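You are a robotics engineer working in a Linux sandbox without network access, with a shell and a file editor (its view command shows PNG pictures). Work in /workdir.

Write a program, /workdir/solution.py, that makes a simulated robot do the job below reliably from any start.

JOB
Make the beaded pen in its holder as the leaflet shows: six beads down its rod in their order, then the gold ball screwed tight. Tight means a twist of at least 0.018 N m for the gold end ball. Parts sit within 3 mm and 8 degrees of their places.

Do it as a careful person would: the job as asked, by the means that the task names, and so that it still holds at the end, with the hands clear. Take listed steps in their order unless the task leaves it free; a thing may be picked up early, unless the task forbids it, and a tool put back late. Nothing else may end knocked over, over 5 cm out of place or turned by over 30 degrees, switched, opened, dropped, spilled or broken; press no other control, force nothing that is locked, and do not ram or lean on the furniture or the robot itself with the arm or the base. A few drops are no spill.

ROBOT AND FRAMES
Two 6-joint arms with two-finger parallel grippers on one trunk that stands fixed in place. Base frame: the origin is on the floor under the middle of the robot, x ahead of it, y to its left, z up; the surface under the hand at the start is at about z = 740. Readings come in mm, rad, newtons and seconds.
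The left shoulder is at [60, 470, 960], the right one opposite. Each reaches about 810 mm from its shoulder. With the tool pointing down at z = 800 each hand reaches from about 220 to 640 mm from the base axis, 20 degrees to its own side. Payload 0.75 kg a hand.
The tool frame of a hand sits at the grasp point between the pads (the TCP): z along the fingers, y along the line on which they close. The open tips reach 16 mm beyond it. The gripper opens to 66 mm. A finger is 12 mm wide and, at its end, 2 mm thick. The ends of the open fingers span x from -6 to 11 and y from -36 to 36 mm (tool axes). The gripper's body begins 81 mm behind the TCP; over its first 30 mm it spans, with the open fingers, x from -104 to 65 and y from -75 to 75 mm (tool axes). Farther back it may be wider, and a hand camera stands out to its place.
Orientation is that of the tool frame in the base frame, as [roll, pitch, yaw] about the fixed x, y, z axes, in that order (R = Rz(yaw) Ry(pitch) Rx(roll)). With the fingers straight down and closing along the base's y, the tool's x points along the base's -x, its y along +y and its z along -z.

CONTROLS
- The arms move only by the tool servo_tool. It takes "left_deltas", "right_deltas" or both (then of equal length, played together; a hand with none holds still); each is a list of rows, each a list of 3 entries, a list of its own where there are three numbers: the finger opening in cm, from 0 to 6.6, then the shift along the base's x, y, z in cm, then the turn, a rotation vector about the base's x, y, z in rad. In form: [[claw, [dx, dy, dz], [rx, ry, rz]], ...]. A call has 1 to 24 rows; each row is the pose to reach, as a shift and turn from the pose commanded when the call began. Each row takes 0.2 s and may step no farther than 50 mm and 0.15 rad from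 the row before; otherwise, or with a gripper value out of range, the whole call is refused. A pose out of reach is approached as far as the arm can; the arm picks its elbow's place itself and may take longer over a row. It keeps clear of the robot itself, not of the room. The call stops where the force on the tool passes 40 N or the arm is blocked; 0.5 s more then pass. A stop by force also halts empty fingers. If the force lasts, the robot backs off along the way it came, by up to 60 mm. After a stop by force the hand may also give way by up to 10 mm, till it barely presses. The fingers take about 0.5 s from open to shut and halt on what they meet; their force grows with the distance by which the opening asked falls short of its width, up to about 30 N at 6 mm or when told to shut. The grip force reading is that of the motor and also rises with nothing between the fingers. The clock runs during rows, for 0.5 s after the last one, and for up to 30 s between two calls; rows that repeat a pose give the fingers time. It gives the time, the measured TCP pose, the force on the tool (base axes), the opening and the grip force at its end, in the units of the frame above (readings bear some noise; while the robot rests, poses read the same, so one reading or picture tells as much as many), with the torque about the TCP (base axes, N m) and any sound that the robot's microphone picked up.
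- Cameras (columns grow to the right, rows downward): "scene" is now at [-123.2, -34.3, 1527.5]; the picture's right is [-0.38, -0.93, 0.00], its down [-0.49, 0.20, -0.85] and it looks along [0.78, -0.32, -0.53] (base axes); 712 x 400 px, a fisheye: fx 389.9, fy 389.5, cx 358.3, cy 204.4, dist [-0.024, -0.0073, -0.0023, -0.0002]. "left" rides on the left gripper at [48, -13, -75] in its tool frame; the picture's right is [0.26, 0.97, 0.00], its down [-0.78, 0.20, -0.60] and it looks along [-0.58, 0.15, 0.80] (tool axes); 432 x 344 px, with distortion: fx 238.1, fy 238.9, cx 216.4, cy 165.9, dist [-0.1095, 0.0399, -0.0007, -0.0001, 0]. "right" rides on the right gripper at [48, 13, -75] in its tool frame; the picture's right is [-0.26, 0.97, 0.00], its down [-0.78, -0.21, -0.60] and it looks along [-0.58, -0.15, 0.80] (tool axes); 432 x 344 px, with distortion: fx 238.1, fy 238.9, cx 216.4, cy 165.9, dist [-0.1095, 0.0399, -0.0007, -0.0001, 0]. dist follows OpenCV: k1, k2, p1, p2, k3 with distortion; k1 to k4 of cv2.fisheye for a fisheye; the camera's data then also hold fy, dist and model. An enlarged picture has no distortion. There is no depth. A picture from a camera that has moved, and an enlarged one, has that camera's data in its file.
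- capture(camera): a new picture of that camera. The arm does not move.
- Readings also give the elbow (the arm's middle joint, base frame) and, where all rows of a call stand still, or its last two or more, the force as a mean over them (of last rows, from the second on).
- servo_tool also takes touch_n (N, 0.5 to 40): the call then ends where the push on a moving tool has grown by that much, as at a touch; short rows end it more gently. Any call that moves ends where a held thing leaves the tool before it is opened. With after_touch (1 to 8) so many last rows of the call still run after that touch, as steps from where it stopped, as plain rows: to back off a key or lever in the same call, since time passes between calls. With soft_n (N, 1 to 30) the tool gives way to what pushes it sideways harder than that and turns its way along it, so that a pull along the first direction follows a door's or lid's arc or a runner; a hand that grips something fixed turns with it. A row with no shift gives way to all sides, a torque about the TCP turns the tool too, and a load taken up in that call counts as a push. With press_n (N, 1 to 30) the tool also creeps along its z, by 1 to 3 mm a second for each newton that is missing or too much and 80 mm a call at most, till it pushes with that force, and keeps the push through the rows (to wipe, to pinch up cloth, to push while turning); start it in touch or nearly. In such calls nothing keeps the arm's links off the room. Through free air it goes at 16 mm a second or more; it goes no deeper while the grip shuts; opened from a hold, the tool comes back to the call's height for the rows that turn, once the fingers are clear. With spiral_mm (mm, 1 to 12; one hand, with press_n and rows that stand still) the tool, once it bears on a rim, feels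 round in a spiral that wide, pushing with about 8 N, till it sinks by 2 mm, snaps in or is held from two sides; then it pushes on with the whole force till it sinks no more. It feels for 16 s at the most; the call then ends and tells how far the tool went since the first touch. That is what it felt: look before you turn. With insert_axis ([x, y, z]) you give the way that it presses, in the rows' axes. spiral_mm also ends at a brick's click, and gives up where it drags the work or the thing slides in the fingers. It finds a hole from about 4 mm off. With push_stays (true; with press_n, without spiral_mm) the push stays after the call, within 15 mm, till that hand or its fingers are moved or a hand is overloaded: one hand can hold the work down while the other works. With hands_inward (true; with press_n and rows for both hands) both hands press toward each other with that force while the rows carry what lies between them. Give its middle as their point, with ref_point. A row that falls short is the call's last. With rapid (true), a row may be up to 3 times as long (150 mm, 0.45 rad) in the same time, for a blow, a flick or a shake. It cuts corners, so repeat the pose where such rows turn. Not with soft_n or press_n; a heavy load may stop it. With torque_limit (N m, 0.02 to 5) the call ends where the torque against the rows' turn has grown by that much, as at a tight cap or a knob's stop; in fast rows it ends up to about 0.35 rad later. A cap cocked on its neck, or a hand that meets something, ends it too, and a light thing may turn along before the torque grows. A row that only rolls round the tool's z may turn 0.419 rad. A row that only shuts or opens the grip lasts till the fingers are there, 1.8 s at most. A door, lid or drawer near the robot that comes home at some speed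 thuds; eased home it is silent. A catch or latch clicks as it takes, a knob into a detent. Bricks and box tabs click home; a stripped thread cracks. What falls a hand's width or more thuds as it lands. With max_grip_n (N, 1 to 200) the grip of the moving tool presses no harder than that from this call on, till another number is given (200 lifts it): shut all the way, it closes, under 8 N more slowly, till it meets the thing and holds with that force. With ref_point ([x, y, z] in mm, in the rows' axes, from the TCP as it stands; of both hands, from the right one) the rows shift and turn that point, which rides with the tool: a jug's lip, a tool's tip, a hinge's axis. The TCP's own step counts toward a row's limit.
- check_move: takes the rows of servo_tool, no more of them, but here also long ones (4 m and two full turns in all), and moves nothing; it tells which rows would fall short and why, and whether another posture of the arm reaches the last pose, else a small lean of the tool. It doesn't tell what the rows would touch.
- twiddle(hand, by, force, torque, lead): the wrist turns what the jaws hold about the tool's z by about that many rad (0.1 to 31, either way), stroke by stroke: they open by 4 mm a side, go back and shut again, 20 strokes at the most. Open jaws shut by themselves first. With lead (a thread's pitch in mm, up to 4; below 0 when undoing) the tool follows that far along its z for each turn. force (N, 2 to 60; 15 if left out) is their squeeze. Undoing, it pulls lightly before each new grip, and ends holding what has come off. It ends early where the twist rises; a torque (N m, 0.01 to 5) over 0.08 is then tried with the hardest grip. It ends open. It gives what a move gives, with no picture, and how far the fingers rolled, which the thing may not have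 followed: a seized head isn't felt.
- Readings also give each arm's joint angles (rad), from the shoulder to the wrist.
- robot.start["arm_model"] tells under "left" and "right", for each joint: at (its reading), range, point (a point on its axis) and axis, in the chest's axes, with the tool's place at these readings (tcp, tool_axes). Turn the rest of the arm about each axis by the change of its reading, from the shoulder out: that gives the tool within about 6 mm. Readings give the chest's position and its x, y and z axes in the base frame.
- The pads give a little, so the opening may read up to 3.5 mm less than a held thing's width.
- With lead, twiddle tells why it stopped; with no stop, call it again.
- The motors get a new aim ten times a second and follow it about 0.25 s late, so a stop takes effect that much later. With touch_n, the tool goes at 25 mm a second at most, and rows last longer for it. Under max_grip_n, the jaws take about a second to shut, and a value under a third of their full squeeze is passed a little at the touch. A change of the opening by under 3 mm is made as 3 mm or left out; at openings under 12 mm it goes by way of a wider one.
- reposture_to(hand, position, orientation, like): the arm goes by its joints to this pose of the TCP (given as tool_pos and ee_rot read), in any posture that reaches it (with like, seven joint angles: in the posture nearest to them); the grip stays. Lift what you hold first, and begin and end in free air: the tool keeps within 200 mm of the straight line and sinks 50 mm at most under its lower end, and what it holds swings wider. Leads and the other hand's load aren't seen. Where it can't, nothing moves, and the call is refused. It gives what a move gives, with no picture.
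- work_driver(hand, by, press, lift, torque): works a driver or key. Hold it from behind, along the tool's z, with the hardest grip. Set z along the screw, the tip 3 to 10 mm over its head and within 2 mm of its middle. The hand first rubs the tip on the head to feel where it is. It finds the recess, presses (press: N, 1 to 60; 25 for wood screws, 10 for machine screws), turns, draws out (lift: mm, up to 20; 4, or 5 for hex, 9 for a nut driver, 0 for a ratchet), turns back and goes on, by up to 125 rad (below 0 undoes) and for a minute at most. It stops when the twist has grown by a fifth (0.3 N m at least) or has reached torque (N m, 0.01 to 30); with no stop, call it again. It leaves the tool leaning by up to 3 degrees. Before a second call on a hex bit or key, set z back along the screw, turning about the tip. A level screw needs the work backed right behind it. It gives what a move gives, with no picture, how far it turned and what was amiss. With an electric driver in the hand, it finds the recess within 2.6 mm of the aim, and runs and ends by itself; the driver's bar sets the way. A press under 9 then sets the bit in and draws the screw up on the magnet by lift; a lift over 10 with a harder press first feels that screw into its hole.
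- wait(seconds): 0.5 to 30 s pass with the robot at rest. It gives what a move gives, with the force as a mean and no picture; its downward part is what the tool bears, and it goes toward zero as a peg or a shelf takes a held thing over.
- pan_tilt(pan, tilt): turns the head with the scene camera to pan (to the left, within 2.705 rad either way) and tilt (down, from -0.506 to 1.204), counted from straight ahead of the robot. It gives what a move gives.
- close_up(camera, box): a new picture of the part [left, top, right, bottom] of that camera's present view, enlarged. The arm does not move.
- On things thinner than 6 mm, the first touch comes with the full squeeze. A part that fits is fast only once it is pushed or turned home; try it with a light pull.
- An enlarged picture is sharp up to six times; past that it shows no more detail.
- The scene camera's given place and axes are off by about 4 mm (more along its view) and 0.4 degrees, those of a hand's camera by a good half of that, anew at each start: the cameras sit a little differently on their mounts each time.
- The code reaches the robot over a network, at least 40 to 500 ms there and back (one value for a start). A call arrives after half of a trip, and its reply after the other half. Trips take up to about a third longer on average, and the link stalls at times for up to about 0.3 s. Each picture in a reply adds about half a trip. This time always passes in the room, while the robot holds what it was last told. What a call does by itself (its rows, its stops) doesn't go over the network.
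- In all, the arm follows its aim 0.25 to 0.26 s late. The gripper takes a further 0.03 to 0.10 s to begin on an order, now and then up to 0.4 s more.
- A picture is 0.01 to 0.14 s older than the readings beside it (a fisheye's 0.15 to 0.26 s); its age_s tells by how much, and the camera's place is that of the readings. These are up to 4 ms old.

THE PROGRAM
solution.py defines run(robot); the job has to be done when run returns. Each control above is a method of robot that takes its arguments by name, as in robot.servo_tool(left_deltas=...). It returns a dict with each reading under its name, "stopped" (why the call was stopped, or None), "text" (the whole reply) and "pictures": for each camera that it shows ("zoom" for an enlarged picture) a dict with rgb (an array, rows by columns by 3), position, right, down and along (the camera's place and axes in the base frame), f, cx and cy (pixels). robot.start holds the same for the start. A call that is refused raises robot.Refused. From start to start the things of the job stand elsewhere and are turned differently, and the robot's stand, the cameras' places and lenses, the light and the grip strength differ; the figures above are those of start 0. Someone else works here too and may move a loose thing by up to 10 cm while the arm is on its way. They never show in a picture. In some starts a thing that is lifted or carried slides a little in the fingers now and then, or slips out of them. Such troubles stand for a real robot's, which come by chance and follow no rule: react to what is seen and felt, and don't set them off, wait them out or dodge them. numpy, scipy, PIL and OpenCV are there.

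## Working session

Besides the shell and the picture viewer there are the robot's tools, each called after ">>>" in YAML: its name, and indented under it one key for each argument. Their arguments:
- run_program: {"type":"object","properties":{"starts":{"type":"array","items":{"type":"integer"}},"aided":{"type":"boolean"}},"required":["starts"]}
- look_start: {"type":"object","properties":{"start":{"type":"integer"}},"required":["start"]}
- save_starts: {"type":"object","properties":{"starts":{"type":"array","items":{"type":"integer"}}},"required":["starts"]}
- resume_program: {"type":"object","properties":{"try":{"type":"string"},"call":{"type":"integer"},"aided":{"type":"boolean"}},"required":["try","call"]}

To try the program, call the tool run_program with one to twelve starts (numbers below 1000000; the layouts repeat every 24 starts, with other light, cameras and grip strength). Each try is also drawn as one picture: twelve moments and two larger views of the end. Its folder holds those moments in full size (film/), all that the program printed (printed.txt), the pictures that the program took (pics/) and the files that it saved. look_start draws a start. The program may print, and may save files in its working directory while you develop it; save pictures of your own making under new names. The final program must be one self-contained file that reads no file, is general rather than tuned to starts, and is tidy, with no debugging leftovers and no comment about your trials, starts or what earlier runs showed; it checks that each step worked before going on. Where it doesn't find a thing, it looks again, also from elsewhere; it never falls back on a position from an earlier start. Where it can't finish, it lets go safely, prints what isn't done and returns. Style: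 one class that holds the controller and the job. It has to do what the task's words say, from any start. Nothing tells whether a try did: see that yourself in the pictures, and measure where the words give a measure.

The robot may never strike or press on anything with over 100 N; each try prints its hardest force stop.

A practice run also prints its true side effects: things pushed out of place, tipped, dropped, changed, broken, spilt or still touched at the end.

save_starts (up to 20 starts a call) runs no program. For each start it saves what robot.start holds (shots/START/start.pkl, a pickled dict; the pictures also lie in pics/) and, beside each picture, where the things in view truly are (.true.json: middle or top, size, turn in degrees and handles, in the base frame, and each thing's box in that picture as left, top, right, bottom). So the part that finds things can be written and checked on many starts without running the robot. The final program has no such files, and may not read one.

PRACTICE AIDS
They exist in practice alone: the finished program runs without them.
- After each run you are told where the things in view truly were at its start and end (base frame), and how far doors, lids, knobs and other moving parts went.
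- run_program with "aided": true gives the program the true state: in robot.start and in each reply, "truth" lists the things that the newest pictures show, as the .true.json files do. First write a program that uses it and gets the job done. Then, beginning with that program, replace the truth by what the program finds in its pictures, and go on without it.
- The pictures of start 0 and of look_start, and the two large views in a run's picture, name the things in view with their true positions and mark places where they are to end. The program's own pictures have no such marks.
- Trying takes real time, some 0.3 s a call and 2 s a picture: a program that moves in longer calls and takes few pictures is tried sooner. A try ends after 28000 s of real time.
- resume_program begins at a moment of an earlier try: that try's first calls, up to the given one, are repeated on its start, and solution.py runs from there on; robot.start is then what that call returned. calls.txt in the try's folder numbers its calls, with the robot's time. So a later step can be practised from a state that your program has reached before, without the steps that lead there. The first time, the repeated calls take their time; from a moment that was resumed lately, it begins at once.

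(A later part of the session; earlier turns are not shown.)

```bash
cd /workdir; cat dev/parts/2_vision.py
```

```text
# ---------------------------------------------------------------- pictures

def camera_axes(pic):
    return np.transpose([pic[key] for key in CAMERA_AXES])


def mounted(pic, mount, p, R):
    """The picture with the pose of a camera that has this mount on a tool at p and R."""
    return dict(pic, position=p + R @ mount[0], **dict(zip(CAMERA_AXES, (R @ mount[1]).T)))


def project(pic, points):
    d = np.asarray(points, float) - pic["position"]
    x = np.stack([d @ pic["right"], d @ pic["down"]], -1) / np.maximum(d @ pic["along"], 1.0)[..., None]
    r = np.linalg.norm(x, axis=-1, keepdims=True) + 1e-12
    if pic.get("model") == "fisheye":
        t = np.arctan(r)
        x = x * t / r * (1 + sum(k * t ** (2 * i + 2) for i, k in enumerate(pic["dist"])))
    elif "dist" in pic:
        x = x * (1 + pic["dist"][0] * r**2 + pic["dist"][1] * r**4)
    return x * [pic["f"], pic.get("fy", pic["f"])] + [pic["cx"], pic["cy"]]


def ray(pic, u):
    u = np.asarray(u, float)
    return unit(pic["along"] * pic["f"] + (u[..., :1] - pic["cx"]) * pic["right"] + (u[..., 1:] - pic["cy"]) * pic["down"])


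def at_height(origin, direction, z):
    return origin + direction * (z - origin[2]) / direction[..., 2:]


def sample(image, u, border=cv2.BORDER_REPLICATE):
    u = np.asarray(u, np.float32)
    values = cv2.remap(image, u.reshape(-1, u.shape[-2], 2), None, cv2.INTER_LINEAR, borderMode=border)
    return values.reshape(u.shape[:-1] + image.shape[2:])


def develop(pic, covers=()):
    """Adds "tone", the colours relative to the grey table, and "clear", which is 0 on the covering bodies."""
    rgb = cv2.GaussianBlur(pic["rgb"].astype(np.float32), (0, 0), 0.7) + 2
    clear = np.ones(rgb.shape[:2], np.float32)
    for corners in covers:
        cv2.fillConvexPoly(clear, cv2.convexHull(np.round(project(pic, corners)).astype(np.int32)), 0)
    some = rgb[::4, ::4][clear[::4, ::4] > 0]
    grey = some[(np.ptp(some, axis=1) < 0.13 * some.sum(1)) & (some.sum(1) > 210)]
    white = np.median(grey, 0) if len(grey) > 100 else np.float32([140, 133, 118])
    return dict(pic, tone=rgb / white, clear=cv2.erode(clear, np.ones((7, 7))))


def facing(pic, centre, scale, span, up=None):
    """The picture as a camera aimed straight at the centre would show it, with scale pixels to the mm."""
    along = unit(centre - pic["position"])
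    down = unit(across(pic["down"] if up is None else -up, along))
    half = int(scale * span)
    view = dict(position=pic["position"], right=np.cross(down, along), down=down, along=along, cx=half, cy=half,
                f=scale * np.linalg.norm(centre - pic["position"]))
    u = project(pic, pic["position"] + 100 * ray(view, pixels(view)))
    smooth = cv2.GaussianBlur(pic["tone"], (0, 0), max(0.5 * pic["f"] / view["f"], 0.3))
    return dict(view, tone=sample(smooth, u), clear=sample(pic["clear"], u, cv2.BORDER_CONSTANT))


def likeness(tone, colour):
    """From 0 to 1, how well each pixel has the colour; paler or deeper tints of it count too."""
    shade = tone.mean(-1)
    off = tone[..., :2] / (3 * shade[..., None]) - colour.tint
    hue = np.array(colour.tint) - 1 / 3
    if np.linalg.norm(hue) > 0.05:
        deeper = off @ unit(hue)
        off = off - (deeper * np.where(deeper > 0, 0.75, 0.45))[..., None] * unit(hue)
    lit = np.clip((shade - colour.shade[0]) / 0.1 + 1, 0, 1) * np.clip((colour.shade[1] - shade) / 0.1, 0, 1)
    return (np.exp(-0.5 * (off**2).sum(-1) / 0.025**2) * lit).astype(np.float32)


def grain(view, faint):
    """Edge directions as the cosine and sine of their doubled angle, faded where an edge is faint."""
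    root = np.sqrt(view["tone"])
    root -= 0.9 * cv2.GaussianBlur(root, (0, 0), 3)
    gx, gy = cv2.Sobel(root, cv2.CV_32F, 1, 0) / 8, cv2.Sobel(root, cv2.CV_32F, 0, 1) / 8
    xx, yy, xy = (gx * gx).sum(2), (gy * gy).sum(2), (gx * gy).sum(2)
    weight = view["clear"] / (xx + yy + faint**2)
    return (xx - yy) * weight, 2 * xy * weight


def stencil(points, values):
    """A filter kernel that holds the values at the points."""
    k = int(np.abs(points).max()) + 4
    kernel = np.zeros((2 * k + 1, 2 * k + 1, values.shape[1]), np.float32)
    x, y = np.round(points + k).astype(int).T
    np.add.at(kernel, (y, x), values)
    return cv2.GaussianBlur(kernel, (0, 0), 0.9)


def match(field, points, normals, weights):
    """For each place in the picture, how well its edges run along an outline laid there."""
    nx, ny = normals.T
    kernel = stencil(points, (weights * np.array([nx * nx - ny * ny, 2 * nx * ny])).T)
    return sum(cv2.filter2D(field[i], -1, kernel[..., i]) for i in (0, 1))


def pixels(view):
    return np.dstack(np.meshgrid(*[np.arange(2 * view["cx"] + 1)] * 2))


def within(view, radius):
    return np.linalg.norm(pixels(view) - view["cx"], axis=2) <= radius


def outline(pic, corners, count):
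    """Evenly spaced points on the silhouette of a convex body, and their outward normals in the picture."""
    u = project(pic, corners)
    hull = cv2.convexHull(u.astype(np.float32), returnPoints=False)[:, 0]
    hull = np.append(hull, hull[0])
    step = np.diff(u[hull], axis=0) + 1e-9
    run = np.concatenate([[0], np.cumsum(np.linalg.norm(step, axis=1))])
    marks = (np.arange(count) + 0.5) / count * run[-1]
    k = np.searchsorted(run, marks) - 1
    t = ((marks - run[k]) / np.diff(run)[k])[:, None]
    return corners[hull[k]] * (1 - t) + corners[hull[k + 1]] * t, unit(step[k])[:, ::-1] * [1, -1]


def edges(pic, u, normals, reach, colour=None):
    """Offset in pixels and strength of the best colour step along each normal, with the colour on its inside."""
    s = np.arange(-reach - 6, reach + 6.1, 0.5)
    beside = np.linspace(-2.4, 2.4, 5)[:, None, None] * (normals[:, ::-1] * [1, -1])[:, None, None]
    tone = sample(pic["tone"], u[:, None, None] + s[:, None] * normals[:, None, None] + beside).mean(1)
    fine, coarse = (gaussian_filter1d(tone, width, axis=1, order=1) for width in (1.6, 6))
    step = np.linalg.norm((fine - 0.8 * coarse) / np.sqrt(tone.mean(1, keepdims=True)), axis=2)
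    merit = np.minimum(step, 0.02 + 0.1 * step) * np.exp(-0.5 * (s / (0.8 * reach)) ** 2)
    if colour:
        like = likeness(tone, colour)
        merit *= (0.15 + np.roll(like, 6, 1)) * (1.4 - np.roll(like, -6, 1))
    peak = (step >= np.roll(step, 1, 1)) & (step > np.roll(step, -1, 1)) & (np.abs(s) <= reach)
    i, k = np.arange(len(u)), np.clip((merit * peak).argmax(1), 1, len(s) - 2)
    a, b, c = step[i, k - 1], step[i, k], step[i, k + 1]
    return s[k] + 0.25 * (a - c) / np.minimum(a - 2 * b + c, -1e-9) * peak[i, k], b * peak[i, k]


def visible(pic, u):
    return sample(pic["clear"], u, cv2.BORDER_CONSTANT) > 0.99


def leverage(pic, points, normals, pivot):
    """Pixels by which each outline point moves along its normal, per mm of shift and per rad of turn."""
    d = points - pic["position"]
    depth = (d @ pic["along"])[:, None]
    n = normals[:, :1] * pic["right"] + normals[:, 1:] * pic["down"]
    per_mm = (n - (n * d).sum(1, keepdims=True) / depth * pic["along"]) * pic["f"] / depth
    return np.c_[per_mm, np.cross(points - pivot, per_mm)]


def robust(J, wanted, weights, width, stiffness=0.0, rest=0.0):
    """Least squares for J x = wanted that discounts misfits over width and draws x toward rest."""
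    x, stiffness = np.zeros(J.shape[1]), np.ones(J.shape[1]) * stiffness + 1e-9
    for ease in (2.4, 1.6, 1, 1):
        w = weights / (1 + ((wanted - J @ x) / (ease * width)) ** 2) ** 2
        x = np.linalg.solve((J.T * w) @ J + np.diag(stiffness), (J.T * w) @ wanted + stiffness * rest)
    return x


def mouth(part, centre, axis, radius=MOUTH_RADIUS):
    """Points on the rim of the hole at the end to which the axis points."""
    t = np.arange(24)[:, None] * np.pi / 12
    a = unit(np.cross(axis, [0.3, 0.9, 0.1]))[..., None, :]
    axis = axis[..., None, :]
    return centre + axis * part.half + radius * (a * np.cos(t) + np.cross(axis, a) * np.sin(t))


def spot(pic, part, centre, span, R=None, depth=0.2):
    """The likeliest places of a part within span of the line of sight to centre, the best first.

    Its distance may differ by the share depth. Without its axes R the part is sought as a ball.
    """
    scale = 2.5
    view = facing(pic, centre, scale, span + 16)
    field, like = grain(view, 0.008), likeness(view["tone"], part) * view["clear"]
    points, normals = CIRCLE * part.size * scale, CIRCLE
    if R is not None:
        points, normals = outline(view, centre + part.vertices @ R.T, 90)
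        points = project(view, points) - view["cx"]
    area, found = within(view, span * scale), []
    for zoom in np.exp(np.linspace(-depth, depth, 2 * int(np.ceil(depth / 0.05)) + 1)):
        k = int(np.abs(points).max() * zoom)
        inside = cv2.fillConvexPoly(np.zeros((2 * k + 1,) * 2, np.float32), np.int32(np.round(0.8 * zoom * points + k)), 1)
        merit = match(field, points * zoom, normals, 1 / 90) * cv2.filter2D(like, -1, inside / inside.sum()) * area
        _, top, _, u = cv2.minMaxLoc(merit)
        found.append((top, view["position"] + ray(view, u) * view["f"] / scale / zoom))
    return [place for top, place in sorted(found, key=lambda f: -f[0]) if top > 0.1]


def fit(pic, part, centre, R, reaches=(1.6, 1.0, 0.6, 0.4, 0.3), freedom=0.3):
    """Moves the part's model until its silhouette and the rim of its hole lie on the picture's edges.

    score and hole tell which share of the two lies on an edge; freedom is how far R may be wrong.
    """
    scale = pic["f"] / ((centre - pic["position"]) @ pic["along"])
    first = centre, R
    for reach in reaches:
        reach = max(reach * scale, 2)
        points, normals = outline(pic, centre + part.vertices @ R.T, 72)
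        off, strength = edges(pic, project(pic, points), normals, reach, part)
        toward = R[:, 2] @ unit(pic["position"] - centre)
        if toward < -0.3 or toward > 0.3 and part is not PARTS[BALL]:
            rim, rim_normals = outline(pic, mouth(part, centre, R[:, 2] * np.sign(toward)), 24)
            rim_off, rim_strength = edges(pic, project(pic, rim), rim_normals, min(reach, 0.5 * scale))
            points, normals = np.r_[points, rim], np.r_[normals, rim_normals]
            off, strength = np.r_[off, rim_off], np.r_[strength, rim_strength]
        seen = visible(pic, project(pic, points))
        weights = seen * strength**2 / (strength**2 + 0.006**2)
        J = leverage(pic, points, normals, centre)
        x = robust(J, off, weights, 0.25 * reach, 0.5 / np.repeat([15, freedom], 3) ** 2,
                   np.r_[first[0] - centre, rotvec(first[1] @ R.T)])
        centre, R = centre + x[:3], Rotation.from_rotvec(x[3:]).as_matrix() @ R
    good = weights * np.exp(-0.5 * ((off - J @ x) / (0.3 + 0.08 * scale)) ** 2)
    inner = project(pic, centre + 0.7 * (points[:72] - centre))
    colour = (likeness(sample(pic["tone"], inner), part) * seen[:72]).sum() / max(seen[:72].sum(), 30)
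    score = good[:72].sum() / max(seen[:72].sum(), 30) * min(colour / 0.4, 1)
    return Record(centre=centre, R=R, axis=R[:, 2], score=score, hole=good[72:].sum() / 24)


def hole_direction(pic, part, centre):
    """The direction from the part's middle in which the rim of a hole shows best."""
    k = np.arange(5000) + 0.5
    z = 1 - k / 2500
    axes = np.c_[np.sqrt(1 - z * z) * np.cos(k * 2.39996), np.sqrt(1 - z * z) * np.sin(k * 2.39996), z]
    axes = axes[axes @ unit(pic["position"] - centre) > 0.3]
    light = np.log(pic["tone"].mean(2))
    rings = [project(pic, mouth(part, centre, axes, MOUTH_RADIUS + more)) for more in (-0.4, 0.4, 1.0)]
    inner, outer, beyond = (sample(light, ring) for ring in rings)
    contrast = np.sqrt(np.abs(inner - outer) + 0.01) - np.sqrt(np.abs(beyond - outer) + 0.01)
    return axes[(contrast * visible(pic, rings[2])).mean(1).argmax()]


def track(pic, part, centre, R, span, freedom=0.3):
    """The pose of a part that should lie within span of centre, turned about as R; None if it doesn't show."""
    starts = spot(pic, part, centre, span, R, depth=span / np.linalg.norm(centre - pic["position"]))
    fits = [fit(pic, part, start, R, freedom=freedom) for start in (centre, *starts[:2])]
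    best = max(fits, key=lambda f: f.score + f.hole)
    return best if best.score > 0.35 and np.linalg.norm(best.centre - centre) < span + 3 else None


def recognise(pic, part, centre, span, axis=UP):
    """The pose of a part within span of centre, whichever way it is turned; None if it doesn't show."""
    starts = spot(pic, part, centre, span, frame(axis))[:3] + spot(pic, part, centre, span)[:2]
    if not starts:
        return None
    spins = [turn("z", a) for a in ((0, 0.26, 0.52) if part.sides == 8 else (0,))]

    def best_fit(middles, axes):
        return max((fit(pic, part, m, frame(a) @ spin) for m, a, spin in product(middles, axes, spins)), key=merit)

    def merit(f):
        return f.score + max(f.hole - 0.3, 0) + 0.1 * (f.axis @ axis > 0.96)

    best = best_fit(starts, [axis])
    if best.score < 0.55 or best.hole < 0.5:
        lying = [np.array([np.cos(a), np.sin(a), 0]) for a in np.arange(6) * np.pi / 6]
        middle = best.centre if best.score > 0.4 else starts[0]
        best = max(best, best_fit([middle], [-hole_direction(pic, part, middle), *lying]), key=merit)
    return best if best.score > 0.35 else None


def rod_merit(view, r, length, slant):
    """For each place, how much it looks like the round, glinting top of a grey bar that hangs from it at this slant."""
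    field, light = grain(view, 0.014), cv2.GaussianBlur(np.log(view["tone"].min(2)), (0, 0), 0.15 * r)
    ring = np.zeros((2 * int(r) + 1,) * 2, np.uint8)
    glint = light - cv2.dilate(light, cv2.circle(ring, (int(r),) * 2, int(0.75 * r), 1))
    glint = np.clip(cv2.dilate(glint * view["clear"], np.ones((7, 7))) / 0.15, 0, 1)
    cap = np.array([(np.cos(a), -np.sin(a)) for a in np.linspace(0.3, np.pi - 0.3, 15)])
    top = match(field, cap * r, cap, 0.7 / 15) + 0.8 * glint
    shaft, beyond = np.arange(0, length), np.arange(-4.5 * r, -1.3 * r)
    weights = np.r_[np.full(len(shaft), 1 / len(shaft)), np.full(len(beyond), -0.5 / len(beyond))]
    grey, merits = likeness(view["tone"], STEEL), []
    for down, right in ((np.array([np.sin(a), np.cos(a)]), np.array([np.cos(a), -np.sin(a)])) for a in slant):
        line, normals = np.r_[shaft, beyond][:, None] * down, np.tile(right, (len(weights), 1))
        sides = [match(field, line + s * r * right, normals, weights) for s in (-1, 1)]
        body = cv2.filter2D(grey, -1, stencil(line[:len(shaft)], weights[:len(shaft), None]))
        merits.append(np.minimum(*sides) + 0.3 * sum(sides) + 0.5 * body + top)
    return np.max(merits, 0), slant[np.argmax(merits, 0)]


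def sight_rod(pic, tip, axis, bare, span):
    """The rod's bare end within span of tip, or None if it doesn't show.

    Gives the line of sight to the middle of its round top and the normal of the plane through camera and rod.
    """
    scale, r = 5.0, 5.0 * ROD_RADIUS
    length = scale * min(bare - 2.5, 40) * np.sin(angle(axis, unit(tip - pic["position"])))
    view = facing(pic, tip - ROD_RADIUS * axis, scale, span + 15, axis)
    merits, slants = rod_merit(view, r, min(length, 70), np.linspace(-0.2, 0.2, 9))
    _, merit, _, (column, row) = cv2.minMaxLoc(merits * within(view, span * scale))
    top, slant = view["position"] + ray(view, (column, row)) * view["f"] / scale, slants[row, column]
    view = facing(pic, top, scale, length / scale + 4, -view["down"])
    u = np.array([view["cx"], view["cy"]], float)
    for reach, run in ((0.7, min(length, 90)), (0.6, length), (0.4, length)):
        down, right = np.array([np.sin(slant), np.cos(slant)]), np.array([np.cos(slant), -np.sin(slant)])
        t = np.arange(0, run, 2.0)
        middle, normals = u + t[:, None] * down, np.tile(right, (len(t), 1))
        (a, a_step), (b, b_step) = (edges(view, middle + s * r * right, s * normals, reach * scale) for s in (-1, 1))
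        weights = np.minimum(np.minimum(a_step, b_step) / 0.004, 1) * visible(view, middle) / (1 + ((a + b) / 2.5) ** 4)
        x = robust(np.c_[np.ones(len(t)), t], (b - a) / 2, weights, 0.35 * reach * scale, [0.01, 100])
        u, slant = u + x[0] * right, slant + x[1]
    sight = ray(view, u)
    normal = unit(np.cross(sight, ray(view, u + 50 * np.array([np.sin(slant), np.cos(slant)]))))
    sighting = Record(origin=pic["position"], sight=sight, normal=normal, length=length / scale, merit=merit)
    return sighting if merit > 1.7 else None


def locate_rod(sightings, tip, axis, doubt):
    """The tip and direction of the rod that fit the sightings, given a guess that is doubt mm unsure."""
    rows, wanted = list(np.eye(3) / doubt), list((tip - ROD_RADIUS * axis) / doubt)
    spread = (np.eye(3) - np.outer(axis, axis)) / 0.06**2
    for s in sightings:
        for direction, error in ((s.normal, 0.2), (np.cross(s.normal, s.sight), 0.6)):
            rows.append(direction / error)
            wanted.append(direction @ s.origin / error)
        spread += np.outer(s.normal, s.normal) * (s.length / 0.2) ** 2
    middle = np.linalg.lstsq(np.array(rows), np.array(wanted), rcond=None)[0]
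    found = np.linalg.eigh(spread)[1][:, 0]
    found *= np.sign(found @ axis)
    return middle + ROD_RADIUS * found, found, np.abs(np.array(rows) @ middle - wanted)[3:].max()


def finger_correction(pics, openings):
    """Shift and turn that lay the finger models on their silhouettes, and the share of points that then fit."""
    shift, R = np.zeros(3), np.eye(3)
    for reach in (6, 4, 2.5, 1.5, 1, 0.6, 0.6):
        J, off, weights = [], [], []
        for (pic, opening), side in product(zip(pics, openings), (-1, 1)):
            corners = (finger_corners(side, opening, 40) - GRIP_POINT) @ R.T + GRIP_POINT + shift
            points, normals = outline(pic, corners, 150)
            near = points[:, 2] - shift[2] > -10
            points, normals, scale = points[near], normals[near], pic["f"] / 100
            u, s = project(pic, points), np.arange(-reach * scale, reach * scale, 0.25)
            rise = gaussian_filter1d(sample(pic["tone"].mean(2), u[:, None] + s[:, None] * normals[:, None]), 4, order=1)
            J.append(leverage(pic, points, normals, GRIP_POINT + shift) / scale)
            off.append(s[rise.argmax(1)] / scale)
            weights.append((rise.max(1) > 0.007) * visible(pic, u))
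        J, off, weights = np.concatenate(J), np.concatenate(off), np.concatenate(weights)
        x = robust(J, off, weights, reach / 3, np.repeat([0.002, 150 * reach**4], 3), np.r_[-shift, -rotvec(R)])
        shift, R = shift + x[:3], Rotation.from_rotvec(x[3:]).as_matrix() @ R
    return shift, R, np.mean(weights * (np.abs(off - J @ x) < 0.12))


def from_above(pics, z, colour):
    """A map of a colour over the table at height z, and the place of each of its 2 mm cells."""
    x, y = np.meshgrid(np.arange(250, 780, 2.0), np.arange(-480, 560, 2.0))
    places = np.dstack([x, y, np.full_like(x, z)])
    like, count = np.zeros(x.shape, np.float32), np.full(x.shape, 1e-3, np.float32)
    for pic in pics:
        u = project(pic, places)
        clear = sample(pic["clear"], u, cv2.BORDER_CONSTANT)
        like += clear * sample(likeness(pic["tone"], colour), u)
        count += clear
    return np.minimum(like / count / 0.6, 1), places


def rectangles(pics, z, colour, size, count):
    """Middle and yaw of up to count rectangles of that colour and size that lie at height z."""
    like, places = from_above(pics, z, colour)
    k = int(np.hypot(*size) / 4) + 8
    x, y = np.meshgrid(*[np.arange(-k, k + 1) * 2.0] * 2)
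    yaws, merits = np.radians(np.arange(-90, 90, 2)), []
    for yaw in yaws:
        out = np.maximum(np.abs(x * np.cos(yaw) + y * np.sin(yaw)) - size[0] / 2,
                         np.abs(y * np.cos(yaw) - x * np.sin(yaw)) - size[1] / 2)
        inside, border = (out < 0) * (1 + 3 * (out > -8)), (out > 0) & (out < 8)
        merits.append(cv2.filter2D(like, -1, np.float32(inside / inside.sum() - border / border.sum())))
    merit, best = np.max(merits, 0), np.argmax(merits, 0)
    found = []
    for _ in range(count):
        _, top, _, (column, row) = cv2.minMaxLoc(merit)
        if top > 0.55:
            found.append(Record(middle=places[row, column], yaw=yaws[best[row, column]], merit=top))
        merit[np.linalg.norm(places - places[row, column], axis=2) < min(size)] = 0
    return found


def scatter(pic, centre, span):
    """Places round the centre where a bead or the ball may lie, each as a line of sight with its merit."""
    scale = 1.3
    view = facing(pic, centre, scale, span)
    field, sights = grain(view, 0.008), ray(view, pixels(view))
    radii = 7 * 1.06 ** np.arange(20)
    rings = np.array([match(field, CIRCLE * r, CIRCLE, 1 / 90) for r in radii])
    rings = np.maximum(rings, np.maximum(np.roll(rings, 1, 0), np.roll(rings, -1, 0)))
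    places = at_height(view["position"], sights, BOARD_TOP)
    on_table = (places[..., 0] > 250) & (places[..., 0] < 730) & (sights[..., 2] < 0)
    pixels_per_mm = view["f"] / np.linalg.norm(places - view["position"], axis=2)
    found = []
    for name, part in {**PARTS, **SPARES}.items():
        index = np.clip(np.round(np.log(part.size * pixels_per_mm / 7) / np.log(1.06)), 1, 18).astype(int)
        like = cv2.blur(likeness(view["tone"], part) * view["clear"], (int(1.3 * scale * part.size),) * 2)
        merit = np.take_along_axis(rings, index[None], 0)[0] * like * on_table
        peaks = np.argwhere((merit > 0.25) & (merit == cv2.dilate(merit, np.ones((21, 21)))))
        found += [Record(merit=merit[i, j], name=name, origin=view["position"], sight=sights[i, j]) for i, j in peaks]
    return found
```

```bash
cd /workdir; cat dev/parts/3_job.py | head -290
```

```text
# ---------------------------------------------------------------- the robot and its job

class PenMaker:
    """Works with one arm at a time. A step that fails raises RuntimeError; the job then looks again and retries."""

    def __init__(self, robot):
        self.robot, self.reading = robot, robot.start
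        self.views = dict(robot.start["pictures"])
        self.arms = {}
        for hand in SIDE:
            self.arm = self.arms[hand] = Record(hand=hand, opening=66.0, parked=False, synced=False, rod=None,
                                                sag=JOINT_SAG.copy(), drag=JOINT_DRAG.copy(), way=np.zeros(6),
                                                skew=np.eye(3), held=None)
            self.arm.given = self.pose()[1].T @ camera_axes(self.views[hand])
            self.arm.mount = CAMERA_POINT[hand], self.arm.given
        self.pen, self.boards, self.items, self.blocks = None, [], {}, []
        self.done, self.misses = [], []

    # Moving

    def joints(self):
        return np.delete(self.reading[self.arm.hand + "_joint angles"], 2)

    def pose(self):
        """The tool's place and axes. The skew is what the readings are known to miss of the hand's true lean."""
        R = Rotation.from_euler("xyz", self.reading[self.arm.hand + "_ee_rot"]).as_matrix()
        return np.array(self.reading[self.arm.hand + "_tool_pos"]), self.arm.skew @ R

    def where(self, point):
        p, R = self.pose()
        return p + R @ point

    def solve(self, point, place, R):
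        """Joint angles that bring a point of the tool to the place, with the tool's axes as R."""
        q = inverse(self.arm.hand, place - R @ point, self.arm.skew.T @ R, slack=1)
        if q is None:
            raise RuntimeError("a pose is out of reach")
        return q

    def play(self, steps, **options):
        """Runs the arm through pairs of joint aims and opening, one pair a row."""
        arm = self.arm
        arm.parked = False
        for first in range(0, len(steps), 24):
            p0, R0, _ = forward(arm.hand, arm.aim)
            rows = []
            for arm.aim, arm.opening in steps[first:first + 24]:
                p, R, _ = forward(arm.hand, arm.aim)
                rows.append([arm.opening / 10, ((p - p0) / 10).tolist(), rotvec(R @ R0.T).tolist()])
            self.reading = self.robot.servo_tool(**{arm.hand + "_deltas": rows}, **options)
            if self.reading["stopped"] or any("out of reach" in key for key in self.reading):
                arm.aim, arm.synced = self.joints() - arm.sag, False
                raise RuntimeError(f"the {arm.hand} arm stopped short: {self.reading['stopped']}")

    def paced(self, aims, pace):
        """Steps of at most pace mm that lead through the joint aims."""
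        aims = [self.arm.aim, *aims]
        qs = np.concatenate([np.linspace(a, b, 20) for a, b in zip(aims, aims[1:])])
        poses = [forward(self.arm.hand, q) for q in qs]
        cost = [max(np.linalg.norm(b[0] - a[0]) / pace, np.linalg.norm(rotvec(b[1] @ a[1].T)) / 0.135, 1e-9)
                for a, b in zip(poses, poses[1:])]
        run = np.concatenate([[0], np.cumsum(cost)])
        marks = np.linspace(0, run[-1], int(run[-1]) + 2)[1:]
        return [(np.array([np.interp(mark, run, joint) for joint in qs.T]), self.arm.opening) for mark in marks]

    def move(self, goal, pace=15, free=True):
        """Takes the joints to the goal, allowing for sag and drag; a move through free air refines both."""
        arm, start = self.arm, self.joints()
        way = np.sign(goal - start) * (np.abs(goal - start) > 0.0012)
        steps = self.paced([np.where(way, q - arm.sag + way * arm.drag, arm.aim) for q in (start, goal)], pace)
        self.play(steps + steps[-1:])
        if free:
            beyond, far = (self.joints() - goal) * np.abs(way), np.abs(goal - start).max() > 0.25
            turned_back = (way != arm.way) & (not far)
            arm.sag = arm.sag + beyond * np.where(turned_back | far, 0.35, 0.55)
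            arm.drag = np.clip(arm.drag - 0.25 * turned_back * way * beyond, 0.4 * JOINT_DRAG, 2 * JOINT_DRAG)
        arm.way = np.where(way, way, arm.way)

    def reach(self, point, place, R, sideways=2.0, upward=2.5):
        """Brings a point of the tool to the place. Each move scatters a little, so it may take several."""
        for _ in range(6):
            self.move(self.solve(point, place, R))
            off = self.where(point) - place
            if np.linalg.norm(off[:2]) < sideways and abs(off[2]) < upward:
                return
            if angle(self.pose()[1][:, 2], R[:, 2]) < 0.012:
                R = self.pose()[1]

    def lower(self, point, top, R, depths):
        """Lowers a point of the tool to one depth below top after the other, till it bears on something."""
        for depth in depths:
            self.move(self.solve(point, top - depth * UP, R), pace=5, free=False)
            if depth - (top - self.where(point))[2] > 5:
                return

    def rolling(self, to, opening, start=None):
        """Steps that turn nothing but the wrist roll."""
        start = self.arm.aim[5] if start is None else start
        rolls = np.linspace(start, to, int(abs(to - start) / 0.4) + 2)[1:]
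        return [(np.append(self.arm.aim[:5], roll), opening) for roll in rolls]

    def set_fingers(self, opening, **options):
        self.play([(self.arm.aim, opening)], **options)

    def let_go(self, opening):
        """Stops pressing, and then opens."""
        self.play(self.paced([self.joints() - self.arm.sag], 15))
        self.set_fingers(opening)
        self.arm.held = None

    def room(self, hand, q, opening):
        """The least distance of the whole hand from anything on the table."""
        p, R, _ = forward(hand, q)
        return gap(placed(np.vstack([finger_spheres(opening), body_spheres(hand)]), p, R), self.blocks)

    def travel(self, goal, opening=None):
        """Goes straight up, across above everything, and straight down to the goal."""
        arm = self.arm
        for height in range(980, 1101, 30):
            over = [raised(arm.hand, q, height) for q in (self.joints(), goal)]
            if min(self.room(arm.hand, q, 66) for q in np.linspace(*over, 15)) > 30:
                break
        steps = self.paced([q - arm.sag for q in over], 42)
        self.play(steps[:-1] + [(steps[-1][0], arm.opening if opening is None else opening)])
        self.move(goal, pace=36)

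    def park(self):
        """Takes the arm out of the scene camera's view, and makes sure that its aim is known."""
        arm = self.arm
        if not arm.parked and self.blocks:
            self.travel(PARKED)
        if not arm.synced:
            p, R, _ = forward(arm.hand, PARKED)
            self.reading = self.robot.reposture_to(hand=arm.hand, position=p.tolist(), like=np.insert(PARKED, 2, 0).tolist(),
                                                   orientation=Rotation.from_matrix(R).as_euler("xyz").tolist())
            arm.aim, arm.synced = PARKED, True
        arm.parked, arm.skew = True, np.eye(3)

    def use(self, hand):
        if hand != self.arm.hand:
            self.park()
            self.arm = self.arms[hand]

    # Looking

    def zoom(self, camera, view, centre, radius):
        height, width = view["rgb"].shape[:2]
        half = min(radius * view["f"] / np.linalg.norm(centre - view["position"]), height / 2)
        u = np.clip(project(view, centre), half, [width - half, height - half])
        return self.robot.close_up(camera=camera, box=np.r_[u - half, u + half].tolist())["pictures"]["zoom"]

    def overlook(self, centre, radius):
        return develop(self.zoom("scene", self.views["scene"], np.asarray(centre, float), radius))

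    def look(self, centre, radius):
        """An enlarged picture from the working hand, with the tool's pose at that moment."""
        arm = self.arm
        pic = self.zoom(arm.hand, mounted(self.views[arm.hand], arm.mount, *self.pose()), centre, radius)
        R = Rotation.from_matrix(camera_axes(pic) @ arm.given.T).as_matrix()
        p, R = pic["position"] - R @ CAMERA_POINT[arm.hand], arm.skew @ R
        fingers = [p + finger_corners(side, self.reading[arm.hand + "_opening"], 60) @ R.T for side in (-1, 1)]
        return develop(dict(mounted(pic, arm.mount, p, R), tool=(p, R)), fingers)

    def calibrate(self):
        """Finds how the hand's camera truly sits, from the silhouettes of the fingers."""
        arm = self.arm
        for pitch in (0, 0.35, -0.35):
            self.move(PARKED + np.eye(6)[4] * pitch, pace=40)
            pics, openings = [], []
            for opening in (36, 16):
                self.set_fingers(opening)
                pic = self.look(self.where([3, 0, 5]), 32)
                pics.append(develop(mounted(pic, arm.mount, np.zeros(3), np.eye(3))))
                openings.append(self.reading[arm.hand + "_opening"])
            shift, R, share = finger_correction(pics, openings)
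            if share > 0.6:
                arm.mount = (arm.mount[0] - shift - GRIP_POINT) @ R + GRIP_POINT, R.T @ arm.mount[1]
                return
        raise RuntimeError(f"the {arm.hand} camera doesn't show the fingers clearly")

    def find_pen(self):
        for pan, tilt in ((0.03, 0.85), (0.25, 0.75), (-0.2, 0.95)):
            self.reading = self.robot.pan_tilt(pan=pan, tilt=tilt)
            self.views["scene"] = self.robot.capture(camera="scene")["pictures"]["scene"]
            holders = rectangles([self.overlook(centre, 290) for centre in TILES], TABLE + 5, HOLDER, PLATE_SIZE, 1)
            if holders:
                self.pen = holders[0]
                return
        raise RuntimeError("the pen's holder is nowhere to be seen")

    def on_pen(self, height):
        return np.append(self.pen.middle[:2], height)

    def survey(self):
        """Maps the boards and the loose parts."""
        self.park()
        tiles = [self.overlook(centre, 290) for centre in TILES]
        self.boards = rectangles(tiles, BOARD_TOP, WOOD, BOARD_SIZE, 2)
        self.items = self.identify([spot for pic, centre in zip(tiles, TILES) for spot in scatter(pic, centre, 290)])
        x, y, _ = self.pen.middle
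        self.blocks = [block((x, y), TABLE, radius=2000), block((x, y), TABLE + 5, PLATE_SIZE, self.pen.yaw),
                       block((x, y), HOLDER_TOP, radius=20), block((x, y), ROD_TOP + 14, radius=12),
                       block((860, y), 1005, (300, 700))]  # the leaflet stands at the back
        self.blocks += [block((x + 80, y + side * 560), 800, (260, 330)) for side in (-1, 1)]  # boxes stand aside
        for board in self.boards:
            self.blocks.append(block(board.middle, BOARD_TOP, BOARD_SIZE, board.yaw))
            self.blocks += [block(peg, PEG_TOP, radius=5) for peg in pegs(board)]
        self.blocks += [block(item.place, item.place[2] + item.part.half + 1, radius=item.part.radius)
                        for item in self.items.values()]

    def identify(self, spots):
        """The likeliest place of each part that is still loose, from lines of sight to things that resemble one."""
        kept, items = [], {}
        for spot in sorted(spots, key=lambda s: -s.merit):
            spot.part = {**PARTS, **SPARES}[spot.name]
            spot.place, spot.axis = resting_place(spot, self.boards), UP
            if all(np.linalg.norm(across(spot.place - other.place, spot.sight)) > 12 for other in kept):
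                kept.append(spot)
        for spot in kept:
            pen = [self.on_pen(z) for z in range(HOLDER_TOP, COLLAR_TOP + int(stack_height(self.done)) + 5, 4)]
            spot.merit *= 0.4 ** any(np.linalg.norm(across(p - spot.origin, spot.sight)) < 11 for p in pen)
            spot.merit *= 0.5 ** sum(np.linalg.norm(spot.place - miss) < 15 for miss in self.misses)
        for spot in sorted(kept, key=lambda s: -s.merit):
            if spot.merit > 0.16 and spot.name not in self.done:
                items.setdefault(spot.name, spot)
        return items

    def search(self, name):
        """Looks over the table with the hands' cameras, for a part that the scene camera misses."""
        x, y, _ = self.pen.middle
        for centre in [(x + 80, y), *product((380, 600), (y - 300, y - 100, y + 100, y + 300))]:
            centre = np.append(centre, TABLE)
            self.use("left" if centre[1] > 0 else "right")
            R = leaning(bearing(centre - SHOULDER[self.arm.hand]), 0.1)
            self.travel(self.solve(GRIP_POINT, centre + R @ [-125, 0, -240], R), opening=66)
            item = self.identify(scatter(self.look(centre, 170), centre, 170)).get(name)
            if item:
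                return item
        raise RuntimeError(f"the {name} is nowhere to be seen")

    def height_on_rod(self, name, expected, span):
        """The height of a part that sits on the rod, as the scene camera shows it, or None."""
        pic = self.overlook(self.on_pen(expected), 60)
        seen = track(pic, PARTS[name], self.on_pen(expected), np.eye(3), span, freedom=0.05)
        if seen is None:
            return None
        sight = unit(seen.centre - pic["position"])
        place = pic["position"] + sight * ((self.pen.middle - pic["position"])[:2] @ sight[:2]) / (sight[:2] @ sight[:2])
        return place[2] if np.linalg.norm((place - self.pen.middle)[:2]) < 7 else None

    def is_on(self, name):
        self.park()
        seat = COLLAR_TOP + stack_height(self.done) + PARTS[name].half + 2 * (name == BALL)
        height = self.height_on_rod(name, seat, 10)
        return height is not None and abs(height - seat) < 8

    # Picking up and setting down

    def over_rod(self, hand, axis, skew=np.eye(3)):
        """Tool axes that hold a part's axis upright at the rod, and the elbow's bend there (0 if it can't be done).

        An arm with a straighter elbow moves less exactly.
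        """
        lean = np.arctan2(-axis[0], -axis[2])
        R = leaning(bearing(self.pen.middle - SHOULDER[hand]), lean)
        R = swing(R @ axis, UP) @ R
        q = inverse(hand, self.on_pen(ROD_TOP + 20) - R @ GRIP_POINT, skew.T @ R, slack=0.3)
        return R, q[2] if q is not None and 0.2 < lean < 0.95 and abs(axis[1]) < 0.3 else 0

    def plan_grasp(self, item):
        """The hand, tool axes and opening that have the most room round the part and suit what comes next."""
        part, plans = item.part, []
        foot = item.place[2] - part.half
        others = [b for b in self.blocks if b[-1] > foot + 1 and np.hypot(*(b[:2] - item.place[:2])) > 9]
        upright = abs(item.axis[2]) > 0.94
        headings = np.arange(24) * np.pi / 12 + bearing(item.axis)
        tilts = np.radians((22, 27, 32, 37, 42) if upright else (-36, -28, -15, 0, 15, 28, 36, 42))
        for hand, heading, tilt in product(SIDE, headings, tilts):
            R = leaning(heading, tilt)
            p, axis = item.place - R @ GRIP_POINT, pointing_back(part, R.T @ item.axis)
            q, high = inverse(hand, p, R), inverse(hand, p + HOVER * unit(UP - R[:, 2]), R)
            if q is None or high is None or abs(axis[1]) > 0.27 or abs(q[5] - high[5]) > 1:
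                continue
            lean = np.arctan2(-axis[0], -axis[2])
            merit = np.interp(self.over_rod(hand, axis)[1], (0.68, 0.8, 1.05), (0, 6, 8)) + 7 * min(q[2], 1)
            merit -= 20 * max(lean - MOST_TILT, LEAST_TILT - lean, 0) + 15 * abs(axis[1])
            merit -= 5 * abs(tilt - 0.56) * upright + 1.2 * abs(q[3]) + 0.5 * abs(q[5]) + 4 * max(0.6 - q[4], 0)
            merit -= 0.5 * max(18 - gap(placed(body_spheres(hand), p, R), self.blocks), 0)
```

```bash
cd /workdir; cat dev/parts/3_job.py | tail -n +291
```

```text
            merit -= 0.3 * max(28 - min(self.room(hand, x, 40) for x in (high, raised(hand, high, 940))), 0)
            for margin in (7, 5, 3.5):
                opening = 2 * (part.radius + margin)
                free = min(gap(placed(finger_spheres(opening), p, R), others), 7)
                plans.append(Record(hand=hand, R=R, opening=opening,
                                    merit=merit + free + 2 * min(free - 2, 0) + 0.6 * margin))
        if not plans:
            raise RuntimeError(f"the {item.name} is out of reach")
        return max(plans, key=lambda plan: plan.merit)

    def hover(self, part, place, axis, R, opening):
        """Travels to a place above the part and finds it from there; None if it isn't there."""
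        self.travel(self.solve(GRIP_POINT, place + HOVER * unit(UP - R[:, 2]), R), opening)
        for span in (28, 50):
            seen = recognise(self.look(place, span + 16), part, place, span, axis)
            if seen:
                return seen
        return None

    def close_in(self, part, seen, point, R):
        """Brings a point of the tool to the part's middle in stages, looking before each; gives the part's pose."""
        for rise, span in ((18, 9), (0, 5), (0, 4), (0, 4)):
            self.reach(point, seen.centre + rise * UP, R, 1.3 + rise / 8, 1.3 + rise / 6)
            pic = self.look(seen.centre, 18 + span)
            seen = track(pic, part, seen.centre, seen.R, span)
            if seen is None:
                raise RuntimeError("the part is no longer where it was seen")
            if np.abs((seen.centre - pic["tool"][0]) @ pic["tool"][1] - point).max() < 1.8:
                break
        return seen

    def inspect(self, pic):
        """Updates how the held part sits in the fingers."""
        held, (p, R) = self.arm.held, pic["tool"]
        seen = None
        if self.reading[self.arm.hand + "_opening"] > 2 * held.part.half - 5:
            seen = track(pic, held.part, p + R @ held.centre, R @ held.R, 5)
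            if seen is None or seen.score < 0.5 or seen.hole < 0.4 and held.part is not PARTS[BALL]:
                seen = recognise(pic, held.part, p + R @ held.centre, 10, R @ held.axis)
        if seen is None:
            raise RuntimeError("the part isn't in the fingers")
        held.centre, held.R = R.T @ (seen.centre - p), R.T @ seen.R
        held.axis = pointing_back(held.part, held.R[:, 2])
        held.entry = held.centre - held.part.half * held.axis

    def pick(self, name):
        item = self.items.get(name) or self.search(name)
        part = item.part
        for _ in range(3):
            plan = self.plan_grasp(item)
            self.use(plan.hand)
            seen = self.hover(part, item.place, item.axis, plan.R, plan.opening)
            if seen is None:
                self.misses.append(item.place)
                raise RuntimeError(f"the {name} isn't where it seemed to be")
            axis = seen.axis if part is PARTS[BALL] or seen.axis @ item.axis > 0 else -seen.axis
            if angle(axis, item.axis) < 0.33:
                break
            item.axis = axis
        height = -(part.vertices @ frame(item.axis)[2]).min() + 6 * (item.place[2] - part.half > BOARD_TOP + 1)
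        tips = (finger_corners(1, 0, 0) * [1, 0, 1] - GRIP_POINT) @ plan.R[2]
        seen = self.close_in(part, seen, GRIP_POINT - plan.R[2] * max(2 - height - tips.min(), 0), plan.R)
        self.set_fingers(0, max_grip_n=20)
        p, R = self.pose()
        self.arm.held = Record(part=part, centre=R.T @ (seen.centre - p) * [1, 0, 1], R=R.T @ seen.R, axis=R.T @ seen.axis)
        for rise in (10, 40):
            self.move(self.solve(np.zeros(3), p + rise * UP, R), pace=rise / 2)
        self.inspect(self.look(self.where(GRIP_POINT), 24))

    def set_down(self):
        """Stands the held part on a free place that both hands can reach, as upright as the hand can hold it."""
        hand, held, plans = self.arm.hand, self.arm.held, []
        tilt = np.clip(np.arctan2(-held.axis[0], -held.axis[2]), LEAST_TILT, MOST_TILT)
        for x, y, heading in product(range(320, 480, 25), range(-150, 151, 25), np.arange(12) * np.pi / 6):
            place, R = np.array([x, y, TABLE + held.part.half]), leaning(heading, tilt)
            q, high = (inverse(hand, place + rise * UP - R @ held.centre, R) for rise in (0, 35))
            if q is not None and high is not None and abs(q[5] - high[5]) < 1:
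                free = gap(np.array([[x, y, TABLE + 2, 0]]), self.blocks[1:])
                body = gap(placed(body_spheres(hand), place - R @ held.centre, R), self.blocks[1:])
                merit = min(free, 65) + min(body, 30) - 0.12 * abs(y - 0.6 * self.pen.middle[1]) - 8 * abs(q[3])
                plans.append(Record(merit=merit - 40 * max(0.6 - q[4], 0), high=high, top=place + 35 * UP, R=R))
        if not plans:
            raise RuntimeError("there is no place to set the part down")
        self.arm.skew = np.eye(3)
        plan = max(plans, key=lambda plan: plan.merit)
        self.travel(plan.high)
        self.lower(held.centre, plan.top, plan.R, range(10, 70, 4))
        self.let_go(2 * held.part.radius + 14)

    # Threading and screwing

    def find_rod(self, tip, span):
        """Sights the rod's end from two turns of the wrist; the rod's lean shows the hand's skew."""
        arm, bare, sightings = self.arm, ROD_TOP - COLLAR_TOP - stack_height(self.done), []
        roll = arm.aim[5]
        for by in (-0.8, 0.8, -0.4, 0.4, 0):
            self.play(self.rolling(roll + by, arm.opening))
            pic = self.look(tip - min(bare / 2, 15) * UP, span + 22)
            sightings += filter(None, [sight_rod(pic, tip, UP, bare, span)])
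            for pair in combinations(sightings, 2):
                found, axis, misfit = locate_rod(pair, tip, UP, span)
                if misfit < 2.5 and np.linalg.norm(found - tip) < 1.5 * span:
                    self.play(self.rolling(roll, arm.opening))
                    level, p = swing(axis, UP) if bare > 20 else np.eye(3), pic["tool"][0]
                    arm.skew = level @ arm.skew
                    arm.rod = p + level @ (found - p), arm.skew
                    return arm.rod[0]
        raise RuntimeError("the rod's end doesn't show")

    def learn_rod(self):
        """Finds where the rod is for this arm, if it is within its reach."""
        for lean, least_bend in ((0.52, 0.9), (0.63, 0.9), (0.74, 0.9), (0.8, 0.6)):
            R, bend = self.over_rod(self.arm.hand, -turn("y", lean)[:, 2])
            if bend > least_bend:
                tip = self.on_pen(ROD_TOP)
                self.travel(self.solve(GRIP_POINT, tip + 40 * UP, R), opening=40)
                self.find_rod(tip, 32)
                return

    def threading_axes(self):
        """Tool axes that hold the held part upright at the rod, or None if this hand can't."""
        R, bend = self.over_rod(self.arm.hand, self.arm.held.axis, self.arm.rod[1] if self.arm.rod else np.eye(3))
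        return R if bend > 0.6 else None

    def align(self, tip):
        """Brings the held part's hole just above the rod's end, which must stay in view; gives that end."""
        held, bare = self.arm.held, ROD_TOP - COLLAR_TOP - stack_height(self.done)
        for more in (0, 2, 4):
            R = self.threading_axes()
            if R is None:
                raise RuntimeError("the part has turned in the fingers")
            below = R @ unit(across(-held.axis, unit(held.centre - self.arm.mount[0])))
            clear = ((held.part.vertices @ held.R.T @ R.T @ below).max() + 4) / -below[2] - held.part.half + more
            self.reach(held.entry, tip + clear * UP, R, 1.5, 2)
            pic = self.look(tip + 8 * UP, 27)
            self.inspect(pic)
            sighting = sight_rod(pic, tip, UP, bare, 4)
            if sighting:
                tip = locate_rod([sighting], tip, UP, 3)[0]
                if angle(R @ held.axis, UP) < 0.06:
                    break
        return tip, R

    def thread(self):
        """Lowers the held part on to the rod, and lets go once the rod is inside it."""
        arm, held = self.arm, self.arm.held
        ball, bare = held.part is PARTS[BALL], ROD_TOP - COLLAR_TOP - stack_height(self.done)
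        tip, arm.skew = arm.rod or (self.on_pen(ROD_TOP + 12), np.eye(3))
        self.travel(self.solve(held.entry, tip + 20 * UP, self.threading_axes()))
        for ahead in (0, 0, 1.7, -1.7, 3.2, -3.2):
            tip, R = self.align(self.find_rod(tip, 12 if arm.rod else 35))
            top = tip + ahead * unit(across(R[:, 2], UP))
            self.reach(held.entry, top + 4 * UP, R, 0.9, 2.5)
            self.lower(held.entry, top, R, (1, 4, 6.5) if ball else np.linspace(3, min(bare - 5, 30), 5))
            self.inspect(self.look(self.where(GRIP_POINT), 24))
            went = self.where(held.entry) - tip
            if np.linalg.norm(went[:2]) < 4.5 and went[2] < (-0.8 if ball else -8):
                self.let_go(2 * held.part.radius + 14)
                return
            self.reach(held.entry, tip + 18 * UP, R, 4, 4)
        raise RuntimeError("the part won't go on the rod")

    def put_on(self, name):
        """Takes the part to the rod; if it can't be threaded as it was picked up, it is first set down better."""
        for _ in range(4):
            self.survey()
            self.pick(name)
            if self.threading_axes() is not None:
                self.thread()
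                if self.is_on(name):
                    return
                raise RuntimeError(f"the {name} doesn't sit on the rod")
            self.set_down()
        raise RuntimeError(f"the {name} can't be taken the right way up")

    def tighten(self):
        """Turns the ball stroke by stroke with the wrist roll, till it holds and the fingers slip round it."""
        self.use(min(SIDE, key=lambda hand: np.linalg.norm(self.pen.middle - SHOULDER[hand])))
        arm, ball = self.arm, PARTS[BALL]
        tip, arm.skew = arm.rod or (self.on_pen(ROD_TOP), np.eye(3))
        heading = bearing(self.pen.middle - SHOULDER[arm.hand])
        tilt = next((t for t in np.arange(0.21, 0.8, 0.02)
                     if self.over_rod(arm.hand, -turn("y", t)[:, 2], arm.skew)[1] > 0.68), 0.8)
        R = leaning(heading, tilt)
        self.travel(self.solve(SPIN_POINT, tip + 6 * UP + 30 * unit(UP - R[:, 2]), R), opening=30)
        seen = track(self.look(tip + 5 * UP, 28), ball, tip + 5 * UP, np.eye(3), 10, freedom=0.1)
        if seen is None:
            raise RuntimeError("the ball isn't on the rod")
        self.close_in(ball, seen, SPIN_POINT + R[2] * 1.0, R)
        half = min(np.arcsin(min(0.29 / np.sin(tilt), 1)), 1.1)
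        middle, side, twists, turned = arm.aim[5], SIDE[arm.hand], [], 0
        while turned < 90:
            swing_ = half * min(0.35 + turned / 6, 1)
            start = middle - side * swing_
            self.play(self.rolling(start, 26))
            self.set_fingers(0, max_grip_n=8)
            if self.reading[arm.hand + "_opening"] < 10:
                raise RuntimeError("the ball has left the rod")
            self.play(self.rolling(middle + side * swing_, 0))
            twists.append(-np.array(self.reading[arm.hand + "_moment"]) @ self.pose()[1][:, 2])
            self.set_fingers(26)
            turned += 2 * swing_
            if turned > 30 and np.median(twists[-3:]) > np.median(twists[:len(twists) // 2]) + 0.04:
                return
        raise RuntimeError("the ball doesn't come tight")

    # The job

    def persist(self, step, *args):
        """Runs a step; after each failure the hand is emptied and taken away, and the step is tried again."""
        for tries_left in range(5, -1, -1):
            try:
                return step(*args)
            except (RuntimeError, self.robot.Refused) as trouble:
                print("Setback:", trouble)
                self.clear_hand()
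                if not tries_left:
                    raise RuntimeError(trouble) from None

    def clear_hand(self):
        """Sets down whatever the hand still holds and parks it."""
        arm = self.arm
        for _ in range(3):
            try:
                if arm.held and self.reading[arm.hand + "_opening"] > 5:
                    self.set_down()
                elif arm.opening < 20:
                    self.let_go(30)
                return self.park()
            except (RuntimeError, self.robot.Refused) as trouble:
                print("Setback:", trouble)

    def prepare(self):
        for self.arm in self.arms.values():
            self.park()
            self.calibrate()
            self.arm.parked = True
        self.find_pen()
        self.survey()
        for hand in SIDE:
            self.use(hand)
            self.persist(self.learn_rod)

    def make(self):
        try:
            self.prepare()
            for name in PARTS:
                self.persist(self.put_on, name)
                self.done.append(name)
            self.persist(self.tighten)
            self.park()
            print("The pen is finished.")
        except (RuntimeError, self.robot.Refused) as trouble:
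            left = [f"the {name} isn't on the rod" for name in PARTS if name not in self.done]
            print(f"Not done ({trouble}):", "; ".join(left + ["the ball isn't screwed tight"]))


def run(robot):
    PenMaker(robot).make()
```

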